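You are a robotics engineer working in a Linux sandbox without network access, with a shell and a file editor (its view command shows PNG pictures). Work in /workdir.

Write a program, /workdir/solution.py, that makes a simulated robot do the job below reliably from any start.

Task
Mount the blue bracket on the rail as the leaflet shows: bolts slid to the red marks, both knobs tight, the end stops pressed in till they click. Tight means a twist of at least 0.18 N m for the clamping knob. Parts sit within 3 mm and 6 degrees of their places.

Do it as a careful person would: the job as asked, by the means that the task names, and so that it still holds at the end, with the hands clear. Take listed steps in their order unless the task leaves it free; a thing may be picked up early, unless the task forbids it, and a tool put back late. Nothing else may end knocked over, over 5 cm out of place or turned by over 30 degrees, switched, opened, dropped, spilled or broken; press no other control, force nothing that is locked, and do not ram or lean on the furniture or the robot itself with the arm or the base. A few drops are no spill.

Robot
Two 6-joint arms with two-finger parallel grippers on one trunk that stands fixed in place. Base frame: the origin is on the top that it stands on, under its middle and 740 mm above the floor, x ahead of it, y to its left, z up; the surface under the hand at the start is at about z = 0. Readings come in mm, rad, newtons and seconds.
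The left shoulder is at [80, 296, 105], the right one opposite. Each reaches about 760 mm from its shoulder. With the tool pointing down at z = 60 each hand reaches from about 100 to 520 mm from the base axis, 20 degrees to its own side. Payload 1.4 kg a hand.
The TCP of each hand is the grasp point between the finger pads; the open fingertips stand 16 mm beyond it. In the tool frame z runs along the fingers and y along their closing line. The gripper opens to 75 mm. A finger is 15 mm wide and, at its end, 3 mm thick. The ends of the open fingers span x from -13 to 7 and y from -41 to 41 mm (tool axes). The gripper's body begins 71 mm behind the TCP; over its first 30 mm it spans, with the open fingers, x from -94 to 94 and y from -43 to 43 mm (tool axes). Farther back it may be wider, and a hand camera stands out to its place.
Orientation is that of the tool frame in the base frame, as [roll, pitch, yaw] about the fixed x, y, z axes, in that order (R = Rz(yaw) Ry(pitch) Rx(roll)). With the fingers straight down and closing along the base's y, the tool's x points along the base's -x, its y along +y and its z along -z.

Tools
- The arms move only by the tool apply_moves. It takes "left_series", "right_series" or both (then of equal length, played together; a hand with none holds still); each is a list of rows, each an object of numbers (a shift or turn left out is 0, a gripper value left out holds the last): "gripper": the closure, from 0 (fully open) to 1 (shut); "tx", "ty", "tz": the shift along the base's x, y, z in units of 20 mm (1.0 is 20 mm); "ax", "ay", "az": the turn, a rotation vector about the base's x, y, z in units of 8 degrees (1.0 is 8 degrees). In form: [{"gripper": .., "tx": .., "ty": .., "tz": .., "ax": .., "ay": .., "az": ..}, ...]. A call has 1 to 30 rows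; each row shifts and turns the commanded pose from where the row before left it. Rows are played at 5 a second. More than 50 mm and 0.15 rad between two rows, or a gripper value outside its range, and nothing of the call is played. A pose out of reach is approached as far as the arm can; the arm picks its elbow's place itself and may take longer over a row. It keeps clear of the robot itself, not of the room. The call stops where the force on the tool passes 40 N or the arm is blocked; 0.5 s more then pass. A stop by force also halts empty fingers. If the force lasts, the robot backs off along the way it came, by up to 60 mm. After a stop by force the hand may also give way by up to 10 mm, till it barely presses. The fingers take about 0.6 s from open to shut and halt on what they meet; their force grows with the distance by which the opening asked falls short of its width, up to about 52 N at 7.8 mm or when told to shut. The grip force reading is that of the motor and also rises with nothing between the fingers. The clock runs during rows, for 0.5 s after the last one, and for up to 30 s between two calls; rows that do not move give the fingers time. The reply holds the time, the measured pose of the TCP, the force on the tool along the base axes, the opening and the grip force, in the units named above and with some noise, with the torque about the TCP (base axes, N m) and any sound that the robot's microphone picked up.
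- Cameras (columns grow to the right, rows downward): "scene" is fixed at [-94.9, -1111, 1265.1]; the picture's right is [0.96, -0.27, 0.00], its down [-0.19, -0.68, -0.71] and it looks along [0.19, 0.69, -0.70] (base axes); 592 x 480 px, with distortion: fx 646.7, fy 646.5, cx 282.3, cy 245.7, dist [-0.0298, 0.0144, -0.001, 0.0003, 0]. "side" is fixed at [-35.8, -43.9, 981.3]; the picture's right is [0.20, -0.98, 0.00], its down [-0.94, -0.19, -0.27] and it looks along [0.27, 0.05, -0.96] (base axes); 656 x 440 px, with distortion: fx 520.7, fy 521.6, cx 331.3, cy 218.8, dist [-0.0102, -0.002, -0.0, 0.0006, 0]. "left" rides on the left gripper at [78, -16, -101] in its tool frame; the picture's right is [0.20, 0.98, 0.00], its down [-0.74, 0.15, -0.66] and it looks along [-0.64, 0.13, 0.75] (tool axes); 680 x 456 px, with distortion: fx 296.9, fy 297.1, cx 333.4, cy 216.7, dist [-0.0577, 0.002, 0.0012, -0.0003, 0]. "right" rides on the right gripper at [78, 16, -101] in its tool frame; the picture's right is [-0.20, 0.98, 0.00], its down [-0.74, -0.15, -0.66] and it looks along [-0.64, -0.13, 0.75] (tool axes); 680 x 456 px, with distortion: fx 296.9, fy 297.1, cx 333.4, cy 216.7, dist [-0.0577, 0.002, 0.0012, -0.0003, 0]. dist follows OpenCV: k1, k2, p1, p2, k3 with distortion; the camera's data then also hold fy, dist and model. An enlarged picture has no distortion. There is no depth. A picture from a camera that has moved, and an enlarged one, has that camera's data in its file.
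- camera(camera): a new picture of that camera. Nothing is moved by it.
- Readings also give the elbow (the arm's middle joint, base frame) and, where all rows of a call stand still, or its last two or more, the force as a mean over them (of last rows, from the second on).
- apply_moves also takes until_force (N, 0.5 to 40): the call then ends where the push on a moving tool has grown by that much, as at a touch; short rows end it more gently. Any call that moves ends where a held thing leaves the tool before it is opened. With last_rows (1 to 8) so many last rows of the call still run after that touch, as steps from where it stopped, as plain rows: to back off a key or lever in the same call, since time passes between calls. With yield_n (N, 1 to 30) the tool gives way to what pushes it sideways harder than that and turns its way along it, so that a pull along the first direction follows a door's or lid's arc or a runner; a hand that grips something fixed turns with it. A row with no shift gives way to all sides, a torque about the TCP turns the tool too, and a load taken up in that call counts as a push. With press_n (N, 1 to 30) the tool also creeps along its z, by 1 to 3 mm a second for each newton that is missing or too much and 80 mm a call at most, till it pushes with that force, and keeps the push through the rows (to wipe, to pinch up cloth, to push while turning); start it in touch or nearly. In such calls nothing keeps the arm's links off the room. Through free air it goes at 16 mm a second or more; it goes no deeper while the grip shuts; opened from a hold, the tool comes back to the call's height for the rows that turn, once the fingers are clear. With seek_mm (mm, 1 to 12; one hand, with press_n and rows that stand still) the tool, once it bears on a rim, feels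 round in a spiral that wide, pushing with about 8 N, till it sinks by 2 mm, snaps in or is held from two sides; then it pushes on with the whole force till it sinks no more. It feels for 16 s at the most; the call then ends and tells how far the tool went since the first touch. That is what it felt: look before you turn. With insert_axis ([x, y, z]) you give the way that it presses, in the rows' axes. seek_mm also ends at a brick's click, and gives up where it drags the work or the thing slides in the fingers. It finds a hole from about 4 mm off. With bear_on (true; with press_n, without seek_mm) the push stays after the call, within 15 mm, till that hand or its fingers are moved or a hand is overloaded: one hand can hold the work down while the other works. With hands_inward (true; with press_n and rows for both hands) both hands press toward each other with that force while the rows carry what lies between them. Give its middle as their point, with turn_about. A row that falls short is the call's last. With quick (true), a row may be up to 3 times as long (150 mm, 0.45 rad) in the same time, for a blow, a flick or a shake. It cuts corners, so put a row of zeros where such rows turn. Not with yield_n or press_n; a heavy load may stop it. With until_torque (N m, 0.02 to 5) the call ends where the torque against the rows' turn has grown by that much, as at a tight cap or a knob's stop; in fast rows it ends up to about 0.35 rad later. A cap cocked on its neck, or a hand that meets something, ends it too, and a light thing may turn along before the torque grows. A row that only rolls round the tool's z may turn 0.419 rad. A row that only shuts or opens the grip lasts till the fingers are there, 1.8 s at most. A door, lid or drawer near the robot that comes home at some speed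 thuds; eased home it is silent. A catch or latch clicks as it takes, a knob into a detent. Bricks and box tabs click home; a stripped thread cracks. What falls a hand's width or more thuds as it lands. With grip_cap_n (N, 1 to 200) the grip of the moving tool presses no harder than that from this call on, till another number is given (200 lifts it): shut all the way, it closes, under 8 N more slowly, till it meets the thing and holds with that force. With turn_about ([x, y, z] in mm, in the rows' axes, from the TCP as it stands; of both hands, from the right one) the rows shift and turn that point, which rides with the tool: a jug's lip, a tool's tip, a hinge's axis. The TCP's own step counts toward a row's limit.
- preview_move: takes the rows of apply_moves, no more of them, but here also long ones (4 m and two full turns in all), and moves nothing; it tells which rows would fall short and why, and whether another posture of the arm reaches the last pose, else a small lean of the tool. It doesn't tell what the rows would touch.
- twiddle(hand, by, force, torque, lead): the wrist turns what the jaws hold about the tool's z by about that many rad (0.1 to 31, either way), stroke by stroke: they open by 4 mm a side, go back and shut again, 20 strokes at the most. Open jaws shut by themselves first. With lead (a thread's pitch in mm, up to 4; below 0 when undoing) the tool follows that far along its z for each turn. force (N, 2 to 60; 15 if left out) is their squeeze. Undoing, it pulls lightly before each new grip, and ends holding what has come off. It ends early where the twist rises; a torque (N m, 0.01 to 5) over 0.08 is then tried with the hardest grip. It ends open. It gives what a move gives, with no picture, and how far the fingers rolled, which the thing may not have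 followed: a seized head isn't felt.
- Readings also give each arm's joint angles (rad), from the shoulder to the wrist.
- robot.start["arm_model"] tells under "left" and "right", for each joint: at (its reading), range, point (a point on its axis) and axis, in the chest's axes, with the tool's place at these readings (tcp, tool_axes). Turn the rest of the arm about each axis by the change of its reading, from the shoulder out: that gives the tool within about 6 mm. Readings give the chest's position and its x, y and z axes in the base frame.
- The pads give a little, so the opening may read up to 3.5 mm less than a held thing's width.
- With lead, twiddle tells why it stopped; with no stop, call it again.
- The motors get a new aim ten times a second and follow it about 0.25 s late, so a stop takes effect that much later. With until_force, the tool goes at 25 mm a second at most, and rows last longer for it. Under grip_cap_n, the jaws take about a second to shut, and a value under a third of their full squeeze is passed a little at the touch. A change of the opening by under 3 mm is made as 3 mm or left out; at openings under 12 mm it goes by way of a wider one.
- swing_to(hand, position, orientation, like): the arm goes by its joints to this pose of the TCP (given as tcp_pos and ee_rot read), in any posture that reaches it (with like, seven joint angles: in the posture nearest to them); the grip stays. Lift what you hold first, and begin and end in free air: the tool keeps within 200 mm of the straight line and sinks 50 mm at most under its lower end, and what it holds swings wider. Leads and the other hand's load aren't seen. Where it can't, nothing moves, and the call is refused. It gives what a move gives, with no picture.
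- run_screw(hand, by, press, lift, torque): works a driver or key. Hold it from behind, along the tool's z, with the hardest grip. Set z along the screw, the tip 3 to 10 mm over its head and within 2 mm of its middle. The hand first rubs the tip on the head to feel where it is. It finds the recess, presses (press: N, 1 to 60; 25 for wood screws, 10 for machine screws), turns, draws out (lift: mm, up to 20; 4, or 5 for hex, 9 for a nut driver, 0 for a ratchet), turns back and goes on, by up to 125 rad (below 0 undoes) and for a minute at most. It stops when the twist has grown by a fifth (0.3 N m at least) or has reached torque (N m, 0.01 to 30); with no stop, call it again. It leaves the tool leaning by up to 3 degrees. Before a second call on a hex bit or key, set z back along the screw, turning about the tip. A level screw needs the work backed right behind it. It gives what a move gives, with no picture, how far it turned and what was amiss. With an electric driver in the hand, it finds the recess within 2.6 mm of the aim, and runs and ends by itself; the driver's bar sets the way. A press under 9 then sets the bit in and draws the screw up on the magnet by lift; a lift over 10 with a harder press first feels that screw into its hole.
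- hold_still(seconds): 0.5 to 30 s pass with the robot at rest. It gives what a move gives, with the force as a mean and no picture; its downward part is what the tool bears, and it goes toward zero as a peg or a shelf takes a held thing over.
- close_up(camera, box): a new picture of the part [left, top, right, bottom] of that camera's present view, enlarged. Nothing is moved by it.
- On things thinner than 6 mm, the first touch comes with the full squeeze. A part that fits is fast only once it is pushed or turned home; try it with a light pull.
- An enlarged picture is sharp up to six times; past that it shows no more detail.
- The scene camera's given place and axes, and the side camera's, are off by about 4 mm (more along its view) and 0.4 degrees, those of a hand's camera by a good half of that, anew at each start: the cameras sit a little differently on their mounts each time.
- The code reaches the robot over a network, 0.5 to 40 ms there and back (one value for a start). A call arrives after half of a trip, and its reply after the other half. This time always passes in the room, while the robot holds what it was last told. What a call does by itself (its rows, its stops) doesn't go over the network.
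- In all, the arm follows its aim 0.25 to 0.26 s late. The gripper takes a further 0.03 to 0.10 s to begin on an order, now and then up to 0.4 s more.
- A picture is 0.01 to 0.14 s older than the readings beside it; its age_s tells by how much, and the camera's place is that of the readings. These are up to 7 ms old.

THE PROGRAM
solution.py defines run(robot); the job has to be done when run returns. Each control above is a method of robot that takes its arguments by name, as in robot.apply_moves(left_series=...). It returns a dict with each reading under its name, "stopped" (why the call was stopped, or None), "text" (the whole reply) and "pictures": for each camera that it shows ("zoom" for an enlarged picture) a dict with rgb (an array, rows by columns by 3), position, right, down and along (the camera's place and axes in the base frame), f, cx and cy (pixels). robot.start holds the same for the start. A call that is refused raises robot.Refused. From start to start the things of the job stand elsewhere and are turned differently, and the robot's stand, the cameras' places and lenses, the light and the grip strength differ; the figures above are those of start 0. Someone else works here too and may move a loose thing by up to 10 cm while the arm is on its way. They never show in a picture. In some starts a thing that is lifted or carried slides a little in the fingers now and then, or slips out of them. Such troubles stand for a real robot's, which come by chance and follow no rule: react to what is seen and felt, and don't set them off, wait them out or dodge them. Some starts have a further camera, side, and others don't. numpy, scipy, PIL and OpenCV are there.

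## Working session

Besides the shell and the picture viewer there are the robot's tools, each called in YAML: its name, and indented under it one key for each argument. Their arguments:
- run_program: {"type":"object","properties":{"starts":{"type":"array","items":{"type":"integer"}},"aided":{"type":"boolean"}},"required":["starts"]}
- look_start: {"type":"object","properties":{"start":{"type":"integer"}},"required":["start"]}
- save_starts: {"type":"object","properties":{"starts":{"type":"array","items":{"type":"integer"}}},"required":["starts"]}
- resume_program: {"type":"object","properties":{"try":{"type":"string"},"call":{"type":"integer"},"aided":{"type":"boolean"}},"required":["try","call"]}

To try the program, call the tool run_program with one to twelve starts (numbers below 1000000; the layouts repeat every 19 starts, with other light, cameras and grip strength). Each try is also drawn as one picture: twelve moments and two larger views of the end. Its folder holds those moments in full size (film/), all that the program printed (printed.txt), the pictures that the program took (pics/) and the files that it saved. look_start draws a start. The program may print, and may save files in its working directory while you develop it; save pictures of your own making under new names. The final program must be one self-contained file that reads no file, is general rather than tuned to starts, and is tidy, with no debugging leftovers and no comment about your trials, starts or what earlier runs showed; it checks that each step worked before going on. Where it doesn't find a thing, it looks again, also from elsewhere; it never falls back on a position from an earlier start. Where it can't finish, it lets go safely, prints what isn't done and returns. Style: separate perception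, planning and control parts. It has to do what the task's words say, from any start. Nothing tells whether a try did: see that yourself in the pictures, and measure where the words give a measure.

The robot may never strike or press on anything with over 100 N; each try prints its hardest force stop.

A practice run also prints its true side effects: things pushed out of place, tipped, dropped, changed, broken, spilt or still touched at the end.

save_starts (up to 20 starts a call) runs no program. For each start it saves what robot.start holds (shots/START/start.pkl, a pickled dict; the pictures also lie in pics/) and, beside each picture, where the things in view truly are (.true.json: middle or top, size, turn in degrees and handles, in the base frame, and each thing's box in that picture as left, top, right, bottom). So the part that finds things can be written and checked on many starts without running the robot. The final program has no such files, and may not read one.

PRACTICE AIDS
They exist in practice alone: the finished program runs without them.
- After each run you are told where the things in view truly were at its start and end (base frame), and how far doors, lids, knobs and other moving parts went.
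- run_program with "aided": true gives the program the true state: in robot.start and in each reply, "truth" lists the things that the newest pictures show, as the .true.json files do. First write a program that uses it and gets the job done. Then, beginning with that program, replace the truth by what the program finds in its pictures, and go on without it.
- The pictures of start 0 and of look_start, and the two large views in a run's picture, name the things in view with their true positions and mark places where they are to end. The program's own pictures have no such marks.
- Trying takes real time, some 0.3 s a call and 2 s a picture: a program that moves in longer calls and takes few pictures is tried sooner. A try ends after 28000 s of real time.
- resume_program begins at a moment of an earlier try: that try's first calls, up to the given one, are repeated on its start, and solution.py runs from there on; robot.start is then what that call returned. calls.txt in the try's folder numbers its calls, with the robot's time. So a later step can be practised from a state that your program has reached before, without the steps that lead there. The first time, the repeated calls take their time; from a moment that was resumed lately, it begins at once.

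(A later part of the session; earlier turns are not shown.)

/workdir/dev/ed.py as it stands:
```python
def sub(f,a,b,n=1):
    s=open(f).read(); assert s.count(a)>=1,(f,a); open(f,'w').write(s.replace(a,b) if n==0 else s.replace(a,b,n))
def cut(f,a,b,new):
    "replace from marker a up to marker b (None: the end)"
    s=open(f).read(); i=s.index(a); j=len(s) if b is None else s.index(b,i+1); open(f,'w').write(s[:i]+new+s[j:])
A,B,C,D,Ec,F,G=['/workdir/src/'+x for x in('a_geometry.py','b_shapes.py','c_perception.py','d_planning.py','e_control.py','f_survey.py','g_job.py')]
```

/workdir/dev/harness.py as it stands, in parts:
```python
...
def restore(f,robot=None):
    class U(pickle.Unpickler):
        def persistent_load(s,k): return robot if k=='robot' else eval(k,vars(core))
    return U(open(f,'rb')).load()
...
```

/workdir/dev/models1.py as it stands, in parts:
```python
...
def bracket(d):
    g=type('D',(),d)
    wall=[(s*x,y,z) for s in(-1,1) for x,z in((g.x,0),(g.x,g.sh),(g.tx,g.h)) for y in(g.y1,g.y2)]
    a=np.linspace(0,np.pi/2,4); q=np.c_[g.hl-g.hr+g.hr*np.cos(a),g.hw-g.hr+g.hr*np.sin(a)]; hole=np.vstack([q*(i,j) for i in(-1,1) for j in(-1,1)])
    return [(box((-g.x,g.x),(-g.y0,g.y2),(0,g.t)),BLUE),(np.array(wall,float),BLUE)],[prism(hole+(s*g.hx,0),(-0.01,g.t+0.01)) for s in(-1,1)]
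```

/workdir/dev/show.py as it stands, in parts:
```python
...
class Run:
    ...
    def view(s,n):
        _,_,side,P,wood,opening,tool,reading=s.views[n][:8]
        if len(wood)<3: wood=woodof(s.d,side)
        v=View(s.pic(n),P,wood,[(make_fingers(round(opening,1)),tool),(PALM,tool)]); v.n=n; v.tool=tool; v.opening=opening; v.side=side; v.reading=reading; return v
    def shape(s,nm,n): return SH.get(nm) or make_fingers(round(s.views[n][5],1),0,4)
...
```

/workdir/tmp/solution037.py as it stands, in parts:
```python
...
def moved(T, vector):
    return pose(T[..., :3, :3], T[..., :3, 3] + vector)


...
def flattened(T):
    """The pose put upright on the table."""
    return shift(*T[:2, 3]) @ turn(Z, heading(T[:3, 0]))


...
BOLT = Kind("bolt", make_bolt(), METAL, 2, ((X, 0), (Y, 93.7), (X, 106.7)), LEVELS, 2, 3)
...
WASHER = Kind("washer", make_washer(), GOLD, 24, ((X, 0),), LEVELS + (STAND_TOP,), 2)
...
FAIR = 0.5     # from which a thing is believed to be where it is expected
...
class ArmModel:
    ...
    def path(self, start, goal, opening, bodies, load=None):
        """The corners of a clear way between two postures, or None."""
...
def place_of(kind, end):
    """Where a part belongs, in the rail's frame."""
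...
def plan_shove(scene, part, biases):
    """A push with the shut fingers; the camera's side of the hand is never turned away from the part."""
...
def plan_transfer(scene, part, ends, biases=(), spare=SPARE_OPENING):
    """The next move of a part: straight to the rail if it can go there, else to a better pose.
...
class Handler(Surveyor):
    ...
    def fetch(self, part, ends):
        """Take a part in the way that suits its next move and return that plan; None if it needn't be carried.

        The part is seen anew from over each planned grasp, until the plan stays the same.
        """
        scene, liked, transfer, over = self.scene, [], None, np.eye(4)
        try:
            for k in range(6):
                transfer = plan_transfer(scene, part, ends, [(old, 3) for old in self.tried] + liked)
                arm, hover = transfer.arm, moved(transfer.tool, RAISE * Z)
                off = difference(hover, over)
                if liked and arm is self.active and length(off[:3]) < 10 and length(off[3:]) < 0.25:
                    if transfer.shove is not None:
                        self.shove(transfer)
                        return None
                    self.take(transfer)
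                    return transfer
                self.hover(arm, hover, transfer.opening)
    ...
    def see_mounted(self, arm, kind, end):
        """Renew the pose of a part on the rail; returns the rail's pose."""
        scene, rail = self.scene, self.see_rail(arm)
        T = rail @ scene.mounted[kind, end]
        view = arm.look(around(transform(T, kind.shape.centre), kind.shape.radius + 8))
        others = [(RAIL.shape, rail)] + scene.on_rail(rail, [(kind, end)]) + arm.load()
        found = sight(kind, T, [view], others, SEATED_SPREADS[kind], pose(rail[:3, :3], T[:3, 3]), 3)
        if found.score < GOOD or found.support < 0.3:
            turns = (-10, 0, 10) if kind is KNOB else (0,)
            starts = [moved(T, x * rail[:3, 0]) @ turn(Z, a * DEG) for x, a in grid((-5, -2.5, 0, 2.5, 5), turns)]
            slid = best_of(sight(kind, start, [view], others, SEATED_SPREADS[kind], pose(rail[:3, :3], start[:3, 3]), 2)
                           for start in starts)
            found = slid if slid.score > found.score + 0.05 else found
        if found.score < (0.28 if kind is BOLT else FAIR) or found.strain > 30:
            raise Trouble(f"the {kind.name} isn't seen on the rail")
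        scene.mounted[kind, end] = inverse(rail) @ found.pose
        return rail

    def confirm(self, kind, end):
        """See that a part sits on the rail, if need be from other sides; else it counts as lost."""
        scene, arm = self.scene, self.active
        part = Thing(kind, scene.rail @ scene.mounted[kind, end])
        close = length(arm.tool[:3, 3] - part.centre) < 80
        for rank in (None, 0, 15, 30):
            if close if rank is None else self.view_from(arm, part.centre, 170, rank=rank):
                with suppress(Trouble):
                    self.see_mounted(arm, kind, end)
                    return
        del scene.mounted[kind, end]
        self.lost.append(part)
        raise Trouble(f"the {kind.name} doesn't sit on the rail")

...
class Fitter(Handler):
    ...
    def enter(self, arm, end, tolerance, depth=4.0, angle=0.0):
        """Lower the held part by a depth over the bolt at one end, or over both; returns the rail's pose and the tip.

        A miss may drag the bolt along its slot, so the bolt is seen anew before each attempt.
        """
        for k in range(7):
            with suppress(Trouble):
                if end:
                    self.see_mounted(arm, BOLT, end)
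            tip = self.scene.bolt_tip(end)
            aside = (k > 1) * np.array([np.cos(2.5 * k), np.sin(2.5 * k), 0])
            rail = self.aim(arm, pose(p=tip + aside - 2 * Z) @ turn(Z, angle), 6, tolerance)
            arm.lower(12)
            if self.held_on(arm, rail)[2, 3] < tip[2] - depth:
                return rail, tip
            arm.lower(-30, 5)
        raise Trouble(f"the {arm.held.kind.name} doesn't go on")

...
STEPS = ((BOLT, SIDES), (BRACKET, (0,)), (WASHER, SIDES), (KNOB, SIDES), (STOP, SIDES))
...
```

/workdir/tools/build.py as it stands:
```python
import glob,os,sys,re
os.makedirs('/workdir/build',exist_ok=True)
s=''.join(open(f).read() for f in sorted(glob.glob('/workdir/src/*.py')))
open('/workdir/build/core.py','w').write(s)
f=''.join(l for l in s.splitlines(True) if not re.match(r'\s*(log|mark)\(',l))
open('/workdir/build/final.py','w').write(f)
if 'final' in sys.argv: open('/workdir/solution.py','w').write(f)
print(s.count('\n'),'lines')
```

```bash
cd /workdir; python - <<'EOF'
import sys; sys.path.insert(0,'dev')
from ed import *
sub(G,'''                transfer = plan_transfer(scene, part, ends, [(old, 3) for old in self.tried] + liked)
''','''                biases = [(old, 3) for old in self.tried] + liked
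                if k > 1 and transfer.shove is not None:   # a grasp that only some views allow is no good
                    transfer = plan_shove(scene, part, biases)
                else:
                    transfer = plan_transfer(scene, part, ends, biases)
''')
sub(G,'''        if found.score < (0.28 if kind is BOLT else FAIR) or found.strain > 30:
''','''        bare_bolt = kind is BOLT and (WASHER, end) not in scene.mounted
        if found.score < (0.28 if bare_bolt else FAIR) or found.strain > 30:
''')
sub(G,'''    def confirm(self, kind, end):
''','''    def see_bolt(self, arm, end):
        """Renew a bolt's place; where the held part hides it, the washer on it tells."""
        mounted = self.scene.mounted
        try:
            self.see_mounted(arm, BOLT, end)
        except Trouble:
            if (WASHER, end) not in mounted:
                raise
            self.see_mounted(arm, WASHER, end)
            mounted[BOLT, end] = moved(mounted[BOLT, end], (mounted[WASHER, end] - mounted[BOLT, end])[0, 3] * X)

    def confirm(self, kind, end):
''')
sub(G,'''                if end:
                    self.see_mounted(arm, BOLT, end)
''','''                if end:
                    self.see_bolt(arm, end)
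''')
EOF
python tools/build.py final; awk 'length>120' solution.py; python dev/lint.py | grep -v "unused local"; diff tmp/solution037.py solution.py
cat > dev/wsh2.py <<'EOF'
import sys; sys.path[:0]=['/workdir/dev']
from show import *
core.log=lambda *a: print('   ',*a)
r=Run('039_start129'); job=restore('/workdir/runs/036_start129/end.pkl')
for n in(461,476,512,549,568,946):
    f=[f for f in r.fits if f[0]=='fit' and f[3]=='BOLT' and f[1][0]==n][0]; oth=[(r.shape(a,n),T) for a,T in f[8] if a]
    class Fake:
        def look(s,points=None): return r.view(n if points is not None else n-1)
        def load(s): return oth[-1:]
    job.scene.rail=flattened(oth[0][1]); job.scene.mounted={(k,e):place_of(k,e) for k,es in STEPS[:3] for e in es}
    job.see_bolt(Fake(),-1); print(n,'bolt at',job.scene.mounted[BOLT,-1][:3,3])
EOF
python dev/wsh2.py
```

```text
2543 lines
long lines []
1946c1946,1950
<                 transfer = plan_transfer(scene, part, ends, [(old, 3) for old in self.tried] + liked)
---
>                 biases = [(old, 3) for old in self.tried] + liked
>                 if k > 1 and transfer.shove is not None:   # a grasp that only some views allow is no good
>                     transfer = plan_shove(scene, part, biases)
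>                 else:
>                     transfer = plan_transfer(scene, part, ends, biases)
2065c2069,2070
<         if found.score < GOOD or found.support < 0.3:
---
>         long = kind is BRACKET   # most of its edges fit wherever it has slid to
>         if long or found.score < GOOD or found.support < 0.3:
2070,2071c2075,2077
<             found = slid if slid.score > found.score + 0.05 else found
<         if found.score < (0.28 if kind is BOLT else FAIR) or found.strain > 30:
---
>             found = slid if long or slid.score > found.score + 0.05 else found
>         bare_bolt = kind is BOLT and (WASHER, end) not in scene.mounted
>         if found.score < (0.28 if bare_bolt else FAIR) or found.strain > 30:
2075a2082,2092
>     def see_bolt(self, arm, end):
>         """Renew a bolt's place; where the held part hides it, the washer on it tells."""
>         mounted = self.scene.mounted
>         try:
>             self.see_mounted(arm, BOLT, end)
>         except Trouble:
>             if (WASHER, end) not in mounted:
>                 raise
>             self.see_mounted(arm, WASHER, end)
>             mounted[BOLT, end] = moved(mounted[BOLT, end], (mounted[WASHER, end] - mounted[BOLT, end])[0, 3] * X)
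> 
2212c2229
<                     self.see_mounted(arm, BOLT, end)
---
>                     self.see_bolt(arm, end)
2438a2456,2457
>         if kind is KNOB and len(ends) == KNOB.count:
>             self.done.discard((BRACKET, 0))   # it can be dragged until the first knob clamps it, so it is checked anew
    mounted bolt -1 0.21 [-3.4  0.   0.  -0.1  0.3 -0.3]
    mounted washer -1 1.04 [-0.1  0.   0.1 -1.6  0.9 -0. ]
461 bolt at [-38.1   0.   41.4]
    mounted bolt -1 0.00 [-0.  0.  0.  0.  0.  0.]
    mounted washer -1 1.05 [ 3.  -0.9  0.2  0.1  0.7  0. ]
476 bolt at [-35.    0.   41.4]
    mounted bolt -1 0.00 [ 0.  0. -0.  0.  0.  0.]
    mounted washer -1 1.07 [ 3.2 -0.9  0.2  0.1  1.1 -0.1]
512 bolt at [-34.8   0.   41.4]
    mounted bolt -1 0.19 [ 6.7  0.   0.  -0.  -0.   4. ]
    mounted washer -1 1.07 [ 2.9 -0.9  0.2  0.1  1.3 -0.1]
549 bolt at [-35.1   0.   41.4]
    mounted bolt -1 0.29 [-1.   0.   0.  -0.1  0.3  0.1]
    mounted washer -1 1.08 [ 3.7 -1.   0.4 -0.1  1.9 -0. ]
568 bolt at [-34.3   0.   41.4]
    mounted bolt -1 0.60 [ 2.8 -0.3 -0.   0.9  0.6 -1.6]
946 bolt at [-35.2  -0.3  41.4]
```

```bash
cd /workdir; cp solution.py tmp/solution040.py; grep -n "import\|open(" solution.py; python -c "print([n%19 for n in (135,153,167,136,139,140,141,142,146,150,151,152)])"; ls runs | grep -E "start(135|153|167|136|139|140|141|142|146|150|151|152)$"
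```

```text
6:import copy
7:import itertools
8:from collections import Counter
9:from contextlib import suppress
10:from dataclasses import dataclass
11:from functools import lru_cache
13:import cv2
14:import numpy as np
15:from scipy.optimize import least_squares
16:from scipy.spatial import ConvexHull
17:from scipy.spatial.transform import Rotation
18:from scipy.special import expit
[2, 1, 15, 3, 6, 7, 8, 9, 13, 17, 18, 0]
```

run_program:
  starts: [135,153,167,136,139,140,141,142,146,150,151,152]
  aided: false

```text
start 135: the program ran to its end; ended at 1906 s after 1246 calls; force stops 0; side effects: none; picture: runs/040_start135/film.png
truly, at the start (base frame, mm): slotted rail middle [234.0, -8.0, 27.0], turned 5.0 degrees; angle bracket middle [297.0, -205.0, 35.0], turned -90.0 degrees; short slot bolt middle [284.0, 217.0, 28.0], turned 81.0 degrees; gold washer middle [227.0, 318.0, 23.0], turned -106.0 degrees; short slot bolt middle [355.0, 305.0, 6.0], turned 163.0 degrees; gold washer middle [208.0, 250.0, 23.0], turned -106.0 degrees; clamping knob middle [142.0, -172.0, 14.0], turned -173.0 degrees; end stop middle [237.0, -315.0, 24.0], turned -90.0 degrees; clamping knob middle [207.0, -214.0, 24.0], turned -65.0 degrees; end stop middle [297.0, -315.0, 24.0], turned -90.0 degrees; short bolt board middle [253.0, 300.0, 12.0], turned -106.0 degrees; bracket board middle [265.0, -240.0, 10.0], turned -90.0 degrees; rail leaflet middle [514.0, 116.0, 133.0], turned -96.0 degrees
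truly, at the end (base frame, mm): slotted rail middle [234.0, -8.0, 27.0], turned 5.0 degrees; angle bracket middle [233.0, -3.0, 77.0], turned 5.0 degrees; short slot bolt middle [271.0, -5.0, 59.0], turned 1.0 degrees; gold washer middle [196.0, -11.0, 61.0], turned 72.0 degrees; short slot bolt middle [196.0, -12.0, 59.0], turned -179.0 degrees; gold washer middle [270.0, -5.0, 61.0], turned 113.0 degrees; clamping knob middle [196.0, -12.0, 75.0], turned 69.0 degrees; end stop middle [312.0, -1.0, 58.0], turned 6.0 degrees; clamping knob middle [271.0, -5.0, 75.0], turned 43.0 degrees; end stop middle [156.0, -15.0, 58.0], turned 5.0 degrees; blue cloth middle [135.0, -682.0, 20.0], its own corners [[141.0, -562.0, 1.0], [179.0, -674.0, 3.0], [58.0, -740.0, 1.0], [79.0, -615.0, 1.0]], 29% lying open; short bolt board middle [253.0, 300.0, 12.0], turned -106.0 degrees; bracket board middle [265.0, -240.0, 10.0], turned -90.0 degrees
The bracket is mounted: both knobs are tight and both end stops have clicked.

start 153: the program ran to its end; ended at 2644 s after 1564 calls; force stops 0; side effects: none; picture: runs/040_start153/film.png
truly, at the start (base frame, mm): slotted rail middle [213.0, -6.0, 27.0], turned -28.0 degrees; angle bracket middle [343.0, -158.0, 33.0], turned -172.0 degrees; short slot bolt middle [305.0, 405.0, 6.0], turned -90.0 degrees; gold washer middle [220.0, 299.0, 23.0], turned -98.0 degrees; short slot bolt middle [288.0, 154.0, 6.0], turned -84.0 degrees; gold washer middle [210.0, 230.0, 23.0], turned -98.0 degrees; clamping knob middle [217.0, -176.0, 24.0], turned -108.0 degrees; end stop middle [237.0, -315.0, 24.0], turned -90.0 degrees; clamping knob middle [225.0, -239.0, 24.0], turned -90.0 degrees; end stop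 middle [338.0, -326.0, 15.0], turned 0.0 degrees; bracket board middle [265.0, -240.0, 10.0], turned -90.0 degrees; short bolt board middle [248.0, 285.0, 12.0], turned -98.0 degrees; rail leaflet middle [556.0, 114.0, 133.0], turned -80.0 degrees
truly, at the end (base frame, mm): slotted rail middle [213.0, -6.0, 27.0], turned -28.0 degrees; angle bracket middle [216.0, -1.0, 77.0], turned -28.0 degrees; gold washer middle [247.0, -24.0, 61.0], turned 70.0 degrees; short slot bolt middle [247.0, -24.0, 59.0], turned 148.0 degrees; gold washer middle [179.0, 12.0, 61.0], turned 80.0 degrees; clamping knob middle [179.0, 12.0, 75.0], turned 25.0 degrees; end stop middle [144.0, 31.0, 58.0], turned -27.0 degrees; clamping knob middle [247.0, -24.0, 75.0], turned 44.0 degrees; end stop middle [282.0, -43.0, 58.0], turned 152.0 degrees; blue cloth middle [135.0, -682.0, 20.0], its own corners [[141.0, -562.0, 1.0], [179.0, -674.0, 3.0], [58.0, -740.0, 1.0], [79.0, -615.0, 1.0]], 29% lying open; short bolt board middle [248.0, 285.0, 12.0], turned -98.0 degrees; bracket board middle [265.0, -240.0, 10.0], turned -90.0 degrees
Trouble: the left arm stopped: stopped in row 12 (left hand): the held thing left the tool; the commanded pose is now the measured one
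Trouble: the bolt doesn't enter the slot
Trouble: the left arm stopped: stopped in row 9 (left hand): the held thing left the tool; the commanded pose is now the measured one
Trouble: the left arm stopped: stopped in row 7 (left hand): the held thing left the tool; the commanded pose is now the measured one
Trouble: the left arm stopped: out of reach
The bracket is mounted: both knobs are tight and both end stops have clicked.

start 167: the program ran to its end; ended at 2388 s after 1463 calls; force stops 0; side effects: none; picture: runs/040_start167/film.png
truly, at the start (base frame, mm): slotted rail middle [196.0, 116.0, 27.0], turned -4.0 degrees; angle bracket middle [247.0, -224.0, 35.0], turned -111.0 degrees; short slot bolt middle [263.0, 324.0, 28.0], turned -163.0 degrees; gold washer middle [180.0, 295.0, 23.0], turned -90.0 degrees; short slot bolt middle [171.0, 423.0, 9.0], turned 12.0 degrees; gold washer middle [180.0, 225.0, 23.0], turned -90.0 degrees; clamping knob middle [88.0, -148.0, 12.0], turned 131.0 degrees; end stop middle [187.0, -315.0, 24.0], turned -90.0 degrees; clamping knob middle [175.0, -239.0, 24.0], turned -90.0 degrees; end stop middle [247.0, -315.0, 24.0], turned -90.0 degrees; short bolt board middle [210.0, 285.0, 12.0], turned -90.0 degrees; rail leaflet middle [513.0, 101.0, 133.0], turned -97.0 degrees; bracket board middle [215.0, -240.0, 10.0], turned -90.0 degrees
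truly, at the end (base frame, mm): slotted rail middle [196.0, 116.0, 27.0], turned -4.0 degrees; angle bracket middle [197.0, 121.0, 77.0], turned -4.0 degrees; short slot bolt middle [159.0, 119.0, 59.0], turned 172.0 degrees; gold washer middle [159.0, 118.0, 61.0], turned 151.0 degrees; short slot bolt middle [234.0, 113.0, 59.0], turned -8.0 degrees; gold washer middle [234.0, 113.0, 61.0], turned -161.0 degrees; clamping knob middle [159.0, 119.0, 75.0], turned -114.0 degrees; end stop middle [118.0, 121.0, 58.0], turned 175.0 degrees; clamping knob middle [234.0, 113.0, 75.0], turned 37.0 degrees; end stop middle [274.0, 111.0, 58.0], turned -3.0 degrees; blue cloth middle [85.0, -682.0, 20.0], its own corners [[91.0, -562.0, 1.0], [129.0, -674.0, 3.0], [8.0, -740.0, 1.0], [29.0, -615.0, 1.0]], 29% lying open; short bolt board middle [210.0, 285.0, 12.0], turned -90.0 degrees; bracket board middle [215.0, -240.0, 10.0], turned -90.0 degrees
The bracket is mounted: both knobs are tight and both end stops have clicked.

start 136: the program ran to its end; ended at 1729 s after 1103 calls; force stops 0; side effects: none; picture: runs/040_start136/film.png
truly, at the start (base frame, mm): slotted rail middle [203.0, -20.0, 27.0], turned -11.0 degrees; angle bracket middle [309.0, -262.0, 35.0], turned 70.0 degrees; short slot bolt middle [221.0, 319.0, 28.0], turned 136.0 degrees; gold washer middle [250.0, 263.0, 23.0], turned -86.0 degrees; short slot bolt middle [270.0, 327.0, 28.0], turned 173.0 degrees; gold washer middle [256.0, 193.0, 23.0], turned -86.0 degrees; clamping knob middle [214.0, -203.0, 24.0], turned 82.0 degrees; end stop middle [237.0, -365.0, 24.0], turned -90.0 degrees; clamping knob middle [225.0, -289.0, 24.0], turned -90.0 degrees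; end stop middle [297.0, -365.0, 24.0], turned -90.0 degrees; short bolt board middle [281.0, 256.0, 12.0], turned -86.0 degrees; bracket board middle [265.0, -290.0, 10.0], turned -90.0 degrees; rail leaflet middle [484.0, 14.0, 133.0], turned -95.0 degrees; left tub board middle [460.0, 345.0, -229.0], turned -90.0 degrees
truly, at the end (base frame, mm): slotted rail middle [203.0, -20.0, 27.0], turned -11.0 degrees; angle bracket middle [204.0, -15.0, 77.0], turned -11.0 degrees; short slot bolt middle [239.0, -27.0, 59.0], turned 165.0 degrees; gold washer middle [167.0, -13.0, 61.0], turned 73.0 degrees; short slot bolt middle [167.0, -13.0, 59.0], turned 165.0 degrees; gold washer middle [239.0, -27.0, 61.0], turned 156.0 degrees; clamping knob middle [167.0, -13.0, 75.0], turned -138.0 degrees; end stop middle [126.0, -5.0, 58.0], turned 169.0 degrees; clamping knob middle [239.0, -27.0, 75.0], turned 78.0 degrees; end stop middle [280.0, -35.0, 58.0], turned -11.0 degrees; blue cloth middle [135.0, -732.0, 20.0], its own corners [[141.0, -612.0, 1.0], [179.0, -724.0, 3.0], [58.0, -790.0, 1.0], [79.0, -665.0, 1.0]], 29% lying open; bracket board middle [265.0, -290.0, 10.0], turned -90.0 degrees; short bolt board middle [281.0, 256.0, 12.0], turned -86.0 degrees
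The bracket is mounted: both knobs are tight and both end stops have clicked.

start 139: the program ran to its end; ended at 1773 s after 1140 calls; force stops 0; side effects: none; picture: runs/040_start139/film.png
truly, at the start (base frame, mm): slotted rail middle [268.0, -78.0, 27.0], turned 149.0 degrees; angle bracket middle [332.0, -296.0, 35.0], turned -134.0 degrees; short slot bolt middle [247.0, 306.0, 6.0], turned -49.0 degrees; gold washer middle [236.0, 180.0, 23.0], turned -74.0 degrees; short slot bolt middle [202.0, 232.0, 28.0], turned -101.0 degrees; gold washer middle [255.0, 113.0, 23.0], turned -74.0 degrees; clamping knob middle [225.0, -271.0, 24.0], turned -90.0 degrees; end stop middle [237.0, -415.0, 24.0], turned -90.0 degrees; clamping knob middle [227.0, -354.0, 24.0], turned -81.0 degrees; end stop middle [297.0, -415.0, 24.0], turned -90.0 degrees; bracket board middle [265.0, -340.0, 10.0], turned -90.0 degrees; short bolt board middle [268.0, 179.0, 12.0], turned -74.0 degrees; rail leaflet middle [555.0, -87.0, 133.0], turned -84.0 degrees
truly, at the end (base frame, mm): slotted rail middle [268.0, -78.0, 27.0], turned 149.0 degrees; angle bracket middle [264.0, -83.0, 77.0], turned 149.0 degrees; short slot bolt middle [236.0, -59.0, 59.0], turned -35.0 degrees; gold washer middle [301.0, -98.0, 61.0], turned 43.0 degrees; short slot bolt middle [302.0, -98.0, 59.0], turned 145.0 degrees; gold washer middle [237.0, -59.0, 61.0], turned -79.0 degrees; clamping knob middle [236.0, -59.0, 75.0], turned 48.0 degrees; end stop middle [335.0, -118.0, 58.0], turned -31.0 degrees; clamping knob middle [302.0, -98.0, 75.0], turned 47.0 degrees; end stop middle [201.0, -38.0, 58.0], turned -31.0 degrees; blue cloth middle [135.0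, -782.0, 20.0], its own corners [[141.0, -662.0, 1.0], [179.0, -774.0, 3.0], [58.0, -840.0, 1.0], [79.0, -715.0, 1.0]], 29% lying open; bracket board middle [265.0, -340.0, 10.0], turned -90.0 degrees; short bolt board middle [268.0, 179.0, 12.0], turned -74.0 degrees
The bracket is mounted: both knobs are tight and both end stops have clicked.

start 140: the program ran to its end; ended at 1976 s after 1258 calls; force stops 0; side effects: none; picture: runs/040_start140/film.png
truly, at the start (base frame, mm): slotted rail middle [192.0, -2.0, 27.0], turned -40.0 degrees; angle bracket middle [297.0, -205.0, 35.0], turned -90.0 degrees; short slot bolt middle [339.0, 339.0, 9.0], turned -73.0 degrees; gold washer middle [209.0, 323.0, 23.0], turned -67.0 degrees; short slot bolt middle [266.0, 323.0, 28.0], turned -173.0 degrees; gold washer middle [236.0, 258.0, 23.0], turned -67.0 degrees; clamping knob middle [225.0, -171.0, 24.0], turned -90.0 degrees; end stop middle [237.0, -315.0, 24.0], turned -90.0 degrees; clamping knob middle [238.0, -260.0, 24.0], turned -114.0 degrees; end stop middle [297.0, -315.0, 24.0], turned -90.0 degrees; bracket board middle [265.0, -240.0, 10.0], turned -90.0 degrees; short bolt board middle [241.0, 325.0, 12.0], turned -67.0 degrees; rail leaflet middle [542.0, 110.0, 133.0], turned -103.0 degrees
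truly, at the end (base frame, mm): slotted rail middle [192.0, -2.0, 27.0], turned -40.0 degrees; angle bracket middle [195.0, 3.0, 77.0], turned -40.0 degrees; short slot bolt middle [221.0, -27.0, 59.0], turned -44.0 degrees; gold washer middle [163.0, 23.0, 61.0], turned 146.0 degrees; short slot bolt middle [163.0, 22.0, 59.0], turned -44.0 degrees; gold washer middle [222.0, -27.0, 61.0], turned -161.0 degrees; clamping knob middle [221.0, -27.0, 75.0], turned -19.0 degrees; end stop middle [251.0, -52.0, 58.0], turned -40.0 degrees; clamping knob middle [163.0, 22.0, 75.0], turned 4.0 degrees; end stop middle [133.0, 49.0, 58.0], turned 140.0 degrees; blue cloth middle [135.0, -682.0, 20.0], its own corners [[141.0, -562.0, 1.0], [179.0, -674.0, 3.0], [58.0, -740.0, 1.0], [79.0, -615.0, 1.0]], 29% lying open; short bolt board middle [241.0, 325.0, 12.0], turned -67.0 degrees; bracket board middle [265.0, -240.0, 10.0], turned -90.0 degrees
Trouble: the knob isn't where it was
The bracket is mounted: both knobs are tight and both end stops have clicked.

start 141: the program ran to its end; ended at 1824 s after 1094 calls; force stops 0; side effects: none; picture: runs/040_start141/film.png
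truly, at the start (base frame, mm): slotted rail middle [242.0, 42.0, 27.0], turned 176.0 degrees; angle bracket middle [296.0, -122.0, 35.0], turned -91.0 degrees; short slot bolt middle [312.0, 478.0, 28.0], turned -96.0 degrees; gold washer middle [263.0, 389.0, 23.0], turned -70.0 degrees; short slot bolt middle [310.0, 433.0, 28.0], turned 7.0 degrees; gold washer middle [287.0, 323.0, 23.0], turned -70.0 degrees; clamping knob middle [154.0, -60.0, 12.0], turned 53.0 degrees; end stop middle [233.0, -231.0, 24.0], turned -91.0 degrees; clamping knob middle [223.0, -155.0, 24.0], turned -91.0 degrees; end stop middle [345.0, -232.0, 7.0], turned -6.0 degrees; short bolt board middle [295.0, 390.0, 12.0], turned -70.0 degrees; rail leaflet middle [531.0, 122.0, 133.0], turned -88.0 degrees; bracket board middle [263.0, -157.0, 10.0], turned -91.0 degrees; blue cloth middle [135.0, -582.0, 20.0], its own corners [[141.0, -462.0, 1.0], [179.0, -574.0, 3.0], [58.0, -640.0, 1.0], [79.0, -515.0, 1.0]], 29% lying open
truly, at the end (base frame, mm): slotted rail middle [242.0, 42.0, 27.0], turned 176.0 degrees; angle bracket middle [241.0, 36.0, 77.0], turned 176.0 degrees; short slot bolt middle [279.0, 40.0, 59.0], turned -8.0 degrees; gold washer middle [204.0, 44.0, 61.0], turned -116.0 degrees; short slot bolt middle [204.0, 45.0, 59.0], turned -6.0 degrees; gold washer middle [279.0, 39.0, 61.0], turned -100.0 degrees; clamping knob middle [279.0, 40.0, 75.0], turned 42.0 degrees; end stop middle [164.0, 47.0, 58.0], turned -3.0 degrees; clamping knob middle [204.0, 45.0, 75.0], turned 20.0 degrees; end stop middle [320.0, 37.0, 58.0], turned -4.0 degrees; blue cloth middle [137.0, -583.0, 17.0], its own corners [[146.0, -473.0, 1.0], [178.0, -574.0, 1.0], [58.0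, -640.0, 1.0], [79.0, -514.0, 1.0]], 29% lying open; short bolt board middle [295.0, 390.0, 12.0], turned -70.0 degrees
The bracket is mounted: both knobs are tight and both end stops have clicked.

start 142: the program ran to its end; ended at 1927 s after 1273 calls; force stops 0; side effects: none; picture: runs/040_start142/film.png
truly, at the start (base frame, mm): slotted rail middle [197.0, 31.0, 27.0], turned -4.0 degrees; angle bracket middle [297.0, -205.0, 35.0], turned -90.0 degrees; short slot bolt middle [277.0, 386.0, 28.0], turned 77.0 degrees; gold washer middle [207.0, 324.0, 23.0], turned -92.0 degrees; short slot bolt middle [294.0, 244.0, 28.0], turned -92.0 degrees; gold washer middle [205.0, 254.0, 23.0], turned -92.0 degrees; clamping knob middle [225.0, -171.0, 24.0], turned -90.0 degrees; end stop middle [237.0, -315.0, 24.0], turned -90.0 degrees; clamping knob middle [230.0, -261.0, 24.0], turned 47.0 degrees; end stop middle [322.0, -305.0, 19.0], turned 11.0 degrees; bracket board middle [265.0, -240.0, 10.0], turned -90.0 degrees; short bolt board middle [237.0, 313.0, 12.0], turned -92.0 degrees; rail leaflet middle [544.0, 32.0, 133.0], turned -87.0 degrees
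truly, at the end (base frame, mm): slotted rail middle [197.0, 31.0, 27.0], turned -4.0 degrees; angle bracket middle [198.0, 37.0, 77.0], turned -4.0 degrees; short slot bolt middle [158.0, 33.0, 59.0], turned -7.0 degrees; gold washer middle [234.0, 29.0, 61.0], turned 91.0 degrees; short slot bolt middle [235.0, 29.0, 59.0], turned 172.0 degrees; gold washer middle [158.0, 33.0, 61.0], turned 90.0 degrees; clamping knob middle [158.0, 33.0, 75.0], turned 42.0 degrees; end stop middle [119.0, 36.0, 58.0], turned 177.0 degrees; clamping knob middle [235.0, 29.0, 75.0], turned -132.0 degrees; end stop middle [275.0, 26.0, 58.0], turned 176.0 degrees; blue cloth middle [135.0, -682.0, 20.0], its own corners [[143.0, -563.0, 1.0], [179.0, -674.0, 2.0], [58.0, -740.0, 1.0], [79.0, -615.0, 1.0]], 29% lying open; short bolt board middle [237.0, 313.0, 12.0], turned -92.0 degrees; bracket board middle [265.0, -240.0, 10.0], turned -90.0 degrees
The bracket is mounted: both knobs are tight and both end stops have clicked.

start 146: the program ran to its end; ended at 2003 s after 1218 calls; force stops 0; side effects: none; picture: runs/040_start146/film.png
truly, at the start (base frame, mm): slotted rail middle [236.0, 40.0, 27.0], turned -4.0 degrees; angle bracket middle [325.0, -260.0, 35.0], turned 139.0 degrees; short slot bolt middle [326.0, 254.0, 28.0], turned 96.0 degrees; gold washer middle [238.0, 246.0, 23.0], turned -87.0 degrees; short slot bolt middle [223.0, 111.0, 6.0], turned -90.0 degrees; gold washer middle [242.0, 176.0, 23.0], turned -87.0 degrees; clamping knob middle [184.0, -192.0, 15.0], turned -90.0 degrees; end stop middle [237.0, -365.0, 24.0], turned -90.0 degrees; clamping knob middle [225.0, -289.0, 24.0], turned -90.0 degrees; end stop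 middle [297.0, -365.0, 24.0], turned -90.0 degrees; bracket board middle [265.0, -290.0, 10.0], turned -90.0 degrees; short bolt board middle [269.0, 238.0, 12.0], turned -87.0 degrees; rail leaflet middle [532.0, -20.0, 133.0], turned -99.0 degrees
truly, at the end (base frame, mm): slotted rail middle [236.0, 40.0, 27.0], turned -4.0 degrees; angle bracket middle [236.0, 46.0, 77.0], turned -4.0 degrees; short slot bolt middle [197.0, 43.0, 59.0], turned -8.0 degrees; gold washer middle [198.0, 43.0, 61.0], turned 80.0 degrees; short slot bolt middle [275.0, 37.0, 59.0], turned 172.0 degrees; gold washer middle [275.0, 37.0, 61.0], turned -118.0 degrees; clamping knob middle [197.0, 43.0, 75.0], turned -61.0 degrees; end stop middle [314.0, 35.0, 58.0], turned -4.0 degrees; clamping knob middle [275.0, 37.0, 75.0], turned 74.0 degrees; end stop middle [158.0, 45.0, 58.0], turned 177.0 degrees; blue cloth middle [135.0, -732.0, 20.0], its own corners [[141.0, -612.0, 1.0], [179.0, -724.0, 3.0], [58.0, -790.0, 1.0], [79.0, -665.0, 1.0]], 29% lying open; bracket board middle [265.0, -290.0, 10.0], turned -90.0 degrees; short bolt board middle [269.0, 238.0, 12.0], turned -87.0 degrees
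Trouble: the left arm stopped: stopped in row 8 (left hand): the held thing left the tool; the commanded pose is now the measured one
The bracket is mounted: both knobs are tight and both end stops have clicked.

start 150: the program ran to its end; ended at 1908 s after 1298 calls; force stops 0; side effects: none; picture: runs/040_start150/film.png
truly, at the start (base frame, mm): slotted rail middle [225.0, 5.0, 27.0], turned -50.0 degrees; angle bracket middle [308.0, -195.0, 35.0], turned 85.0 degrees; short slot bolt middle [302.0, 347.0, 28.0], turned 74.0 degrees; gold washer middle [212.0, 285.0, 23.0], turned -107.0 degrees; short slot bolt middle [218.0, 328.0, 28.0], turned 104.0 degrees; gold washer middle [191.0, 218.0, 23.0], turned -107.0 degrees; clamping knob middle [186.0, -178.0, 15.0], turned 90.0 degrees; end stop middle [237.0, -315.0, 24.0], turned -90.0 degrees; clamping knob middle [225.0, -239.0, 24.0], turned -90.0 degrees; end stop middle [297.0, -315.0, 24.0], turned -90.0 degrees; bracket board middle [265.0, -240.0, 10.0], turned -90.0 degrees; short bolt board middle [237.0, 267.0, 12.0], turned -107.0 degrees; rail leaflet middle [555.0, 80.0, 133.0], turned -99.0 degrees
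truly, at the end (base frame, mm): slotted rail middle [225.0, 5.0, 27.0], turned -50.0 degrees; angle bracket middle [229.0, 9.0, 77.0], turned -50.0 degrees; short slot bolt middle [199.0, 35.0, 59.0], turned -54.0 degrees; gold washer middle [199.0, 35.0, 61.0], turned 107.0 degrees; short slot bolt middle [249.0, -24.0, 59.0], turned 126.0 degrees; gold washer middle [250.0, -24.0, 61.0], turned 76.0 degrees; clamping knob middle [199.0, 35.0, 75.0], turned -21.0 degrees; end stop middle [275.0, -54.0, 58.0], turned -50.0 degrees; clamping knob middle [249.0, -24.0, 75.0], turned 54.0 degrees; end stop middle [175.0, 65.0, 58.0], turned 128.0 degrees; blue cloth middle [135.0, -682.0, 20.0], its own corners [[141.0, -562.0, 1.0], [179.0, -674.0, 3.0], [58.0, -740.0, 1.0], [79.0, -615.0, 1.0]], 29% lying open; short bolt board middle [237.0, 267.0, 12.0], turned -107.0 degrees; bracket board middle [265.0, -240.0, 10.0], turned -90.0 degrees
Trouble: the knob isn't where it was
The bracket is mounted: both knobs are tight and both end stops have clicked.

start 151: the program ran to its end; ended at 1836 s after 1208 calls; force stops 0; side effects: none; picture: runs/040_start151/film.png
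truly, at the start (base frame, mm): slotted rail middle [204.0, 24.0, 27.0], turned 67.0 degrees; angle bracket middle [297.0, -205.0, 35.0], turned -90.0 degrees; short slot bolt middle [278.0, 255.0, 28.0], turned -160.0 degrees; gold washer middle [229.0, 318.0, 23.0], turned -109.0 degrees; short slot bolt middle [257.0, 158.0, 6.0], turned -109.0 degrees; gold washer middle [207.0, 252.0, 23.0], turned -109.0 degrees; clamping knob middle [225.0, -171.0, 24.0], turned -90.0 degrees; end stop middle [237.0, -315.0, 24.0], turned -90.0 degrees; clamping knob middle [225.0, -239.0, 24.0], turned -90.0 degrees; end stop middle [348.0, -294.0, 11.0], turned 25.0 degrees; short bolt board middle [255.0, 299.0, 12.0], turned -109.0 degrees; bracket board middle [265.0, -240.0, 10.0], turned -90.0 degrees; rail leaflet middle [505.0, 44.0, 133.0], turned -75.0 degrees
truly, at the end (base frame, mm): slotted rail middle [204.0, 24.0, 27.0], turned 67.0 degrees; angle bracket middle [199.0, 25.0, 77.0], turned 67.0 degrees; short slot bolt middle [219.0, 59.0, 59.0], turned -117.0 degrees; gold washer middle [189.0, -11.0, 61.0], turned -145.0 degrees; short slot bolt middle [189.0, -11.0, 59.0], turned -117.0 degrees; gold washer middle [219.0, 60.0, 61.0], turned -85.0 degrees; clamping knob middle [189.0, -11.0, 75.0], turned -146.0 degrees; end stop middle [173.0, -48.0, 58.0], turned 67.0 degrees; clamping knob middle [219.0, 59.0, 75.0], turned 33.0 degrees; end stop middle [235.0, 96.0, 58.0], turned 68.0 degrees; blue cloth middle [135.0, -682.0, 20.0], its own corners [[141.0, -562.0, 1.0], [179.0, -674.0, 3.0], [58.0, -740.0, 1.0], [79.0, -615.0, 1.0]], 29% lying open; short bolt board middle [255.0, 299.0, 12.0], turned -109.0 degrees; bracket board middle [265.0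, -240.0, 10.0], turned -90.0 degrees
The bracket is mounted: both knobs are tight and both end stops have clicked.

start 152: the program ran to its end; ended at 1640 s after 1073 calls; force stops 0; side effects: none; picture: runs/040_start152/film.png
truly, at the start (base frame, mm): slotted rail middle [198.0, 47.0, 27.0], turned 179.0 degrees; angle bracket middle [297.0, -205.0, 35.0], turned -90.0 degrees; short slot bolt middle [326.0, 322.0, 28.0], turned 74.0 degrees; gold washer middle [226.0, 305.0, 23.0], turned -111.0 degrees; short slot bolt middle [286.0, 302.0, 28.0], turned -78.0 degrees; gold washer middle [201.0, 239.0, 23.0], turned -111.0 degrees; clamping knob middle [209.0, -149.0, 24.0], turned -54.0 degrees; end stop middle [237.0, -315.0, 24.0], turned -90.0 degrees; clamping knob middle [236.0, -262.0, 24.0], turned 109.0 degrees; end stop middle [297.0, -315.0, 24.0], turned -90.0 degrees; rail leaflet middle [543.0, 122.0, 133.0], turned -75.0 degrees; bracket board middle [265.0, -240.0, 10.0], turned -90.0 degrees; short bolt board middle [250.0, 285.0, 12.0], turned -111.0 degrees
truly, at the end (base frame, mm): slotted rail middle [198.0, 47.0, 27.0], turned 179.0 degrees; angle bracket middle [199.0, 41.0, 77.0], turned 179.0 degrees; short slot bolt middle [236.0, 46.0, 59.0], turned -5.0 degrees; gold washer middle [236.0, 46.0, 61.0], turned -112.0 degrees; short slot bolt middle [160.0, 48.0, 59.0], turned 175.0 degrees; gold washer middle [160.0, 47.0, 61.0], turned -115.0 degrees; clamping knob middle [160.0, 48.0, 75.0], turned 70.0 degrees; end stop middle [120.0, 48.0, 58.0], turned 179.0 degrees; clamping knob middle [236.0, 46.0, 75.0], turned -102.0 degrees; end stop middle [276.0, 46.0, 58.0], turned -1.0 degrees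; blue cloth middle [135.0, -682.0, 20.0], its own corners [[141.0, -562.0, 1.0], [179.0, -674.0, 3.0], [58.0, -740.0, 1.0], [79.0, -615.0, 1.0]], 29% lying open; short bolt board middle [250.0, 285.0, 12.0], turned -111.0 degrees; bracket board middle [265.0, -240.0, 10.0], turned -90.0 degrees
The bracket is mounted: both knobs are tight and both end stops have clicked.
```

```bash
cd /workdir; cmp solution.py tmp/solution040.py && echo same; cat > tmp/end040.py <<'EOF'
import numpy as np
# start: rail(x,y,turn), bracket(x,y,turn), bolts, washers, knobs, stops
E={135:((234,-8,5),(233,-3,5),[(271,-5,1),(196,-12,-179)],[(196,-11),(270,-5)],[(196,-12),(271,-5)],[(312,-1,6),(156,-15,5)]),
153:((213,-6,-28),(216,-1,-28),[(247,-24,148)],[(247,-24),(179,12)],[(179,12),(247,-24)],[(144,31,-27),(282,-43,152)]),
167:((196,116,-4),(197,121,-4),[(159,119,172),(234,113,-8)],[(159,118),(234,113)],[(159,119),(234,113)],[(118,121,175),(274,111,-3)]),
136:((203,-20,-11),(204,-15,-11),[(239,-27,165),(167,-13,165)],[(167,-13),(239,-27)],[(167,-13),(239,-27)],[(126,-5,169),(280,-35,-11)]),
139:((268,-78,149),(264,-83,149),[(236,-59,-35),(302,-98,145)],[(301,-98),(237,-59)],[(236,-59),(302,-98)],[(335,-118,-31),(201,-38,-31)]),
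140:((192,-2,-40),(195,3,-40),[(221,-27,-44),(163,22,-44)],[(163,23),(222,-27)],[(221,-27),(163,22)],[(251,-52,-40),(133,49,140)]),
141:((242,42,176),(241,36,176),[(279,40,-8),(204,45,-6)],[(204,44),(279,39)],[(279,40),(204,45)],[(164,47,-3),(320,37,-4)]),
142:((197,31,-4),(198,37,-4),[(158,33,-7),(235,29,172)],[(234,29),(158,33)],[(158,33),(235,29)],[(119,36,177),(275,26,176)]),
146:((236,40,-4),(236,46,-4),[(197,43,-8),(275,37,172)],[(198,43),(275,37)],[(197,43),(275,37)],[(314,35,-4),(158,45,177)]),
150:((225,5,-50),(229,9,-50),[(199,35,-54),(249,-24,126)],[(199,35),(250,-24)],[(199,35),(249,-24)],[(275,-54,-50),(175,65,128)]),
151:((204,24,67),(199,25,67),[(219,59,-117),(189,-11,-117)],[(189,-11),(219,60)],[(189,-11),(219,59)],[(173,-48,67),(235,96,68)]),
152:((198,47,179),(199,41,179),[(236,46,-5),(160,48,175)],[(236,46),(160,47)],[(160,48),(236,46)],[(120,48,179),(276,46,-1)])}
for s,(r,b,bo,wa,kn,st) in E.items():
    a=np.radians(r[2]); R=np.array([[np.cos(a),np.sin(a)],[-np.sin(a),np.cos(a)]]); loc=lambda p:R@(np.array(p[:2])-r[:2])
    off=lambda ps,X:max(np.hypot(abs(loc(p)[0])-X,loc(p)[1]) for p in ps); tn=lambda ps:max(abs((p[2]-r[2]+90)%180-90) for p in ps)
    print(s,'bracket %.1f mm %d deg | bolts %.1f mm %d deg | washers %.1f | knobs %.1f | stops %.1f mm %d deg'%(np.hypot(*(loc(b)-(0,5.8))),b[2]-r[2],off(bo,38),tn(bo),off(wa,38),off(kn,38),off(st,78),tn(st)))
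EOF
python tmp/end040.py
python - <<'EOF'
import glob,json,os,numpy as np
for s in (141,142):
    rows=[]
    for f in glob.glob('/workdir/runs/040_start%d/pics/*.json'%s):
        d=json.load(open(f)); p=np.array(d['position'])
        if p[1]<-330 and p[2]<900: rows.append((int(os.path.basename(f).split('_')[0]),os.path.basename(f),p.round()))
    print(s,[(n,p.tolist()) for _,n,p in sorted(rows,key=lambda r:r[0])])
EOF
grep -v "apply_moves$\|close_up$\|camera$" runs/040_start153/calls.txt | head
```

```text
same
135 bracket 0.9 mm 0 deg | bolts 0.9 mm 4 deg | washers 1.9 | knobs 0.9 | stops 0.4 mm 1 deg
153 bracket 0.3 mm 0 deg | bolts 0.5 mm 4 deg | washers 0.5 | knobs 0.5 | stops 0.4 mm 1 deg
167 bracket 1.0 mm 0 deg | bolts 1.0 mm 4 deg | washers 1.1 | knobs 1.0 | stops 0.5 mm 1 deg
136 bracket 0.7 mm 0 deg | bolts 1.3 mm 4 deg | washers 1.3 | knobs 1.3 | stops 0.4 mm 0 deg
139 bracket 1.0 mm 0 deg | bolts 1.5 mm 4 deg | washers 1.7 | knobs 1.5 | stops 0.2 mm 0 deg
140 bracket 0.9 mm 0 deg | bolts 0.6 mm 4 deg | washers 1.1 | knobs 0.6 | stops 1.1 mm 0 deg
141 bracket 0.6 mm 0 deg | bolts 1.1 mm 4 deg | washers 1.0 | knobs 1.1 | stops 0.5 mm 1 deg
142 bracket 0.6 mm 0 deg | bolts 1.3 mm 4 deg | washers 1.3 | knobs 1.3 | stops 0.5 mm 1 deg
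146 bracket 0.5 mm 0 deg | bolts 1.1 mm 4 deg | washers 1.1 | knobs 1.1 | stops 0.5 mm 1 deg
150 bracket 0.5 mm 0 deg | bolts 1.8 mm 4 deg | washers 1.8 | knobs 1.8 | stops 0.8 mm 2 deg
151 bracket 1.3 mm 0 deg | bolts 0.2 mm 4 deg | washers 1.0 | knobs 0.2 | stops 0.6 mm 1 deg
152 bracket 1.1 mm 0 deg | bolts 0.3 mm 4 deg | washers 0.7 | knobs 0.3 | stops 0.4 mm 0 deg
141 [('000_scene.json', [-492.0, -735.0, 814.0]), ('413_zoom.json', [254.0, -419.0, 195.0]), ('417_zoom.json', [292.0, -450.0, 190.0]), ('428_zoom.json', [291.0, -450.0, 190.0]), ('1098_zoom.json', [341.0, -361.0, 197.0])]
142 [('1232_zoom.json', [199.0, -366.0, 82.0]), ('1247_zoom.json', [201.0, -365.0, 85.0]), ('1257_zoom.json', [265.0, -491.0, 197.0]), ('1261_zoom.json', [185.0, -504.0, 165.0]), ('1271_zoom.json', [186.0, -499.0, 167.0])]
```

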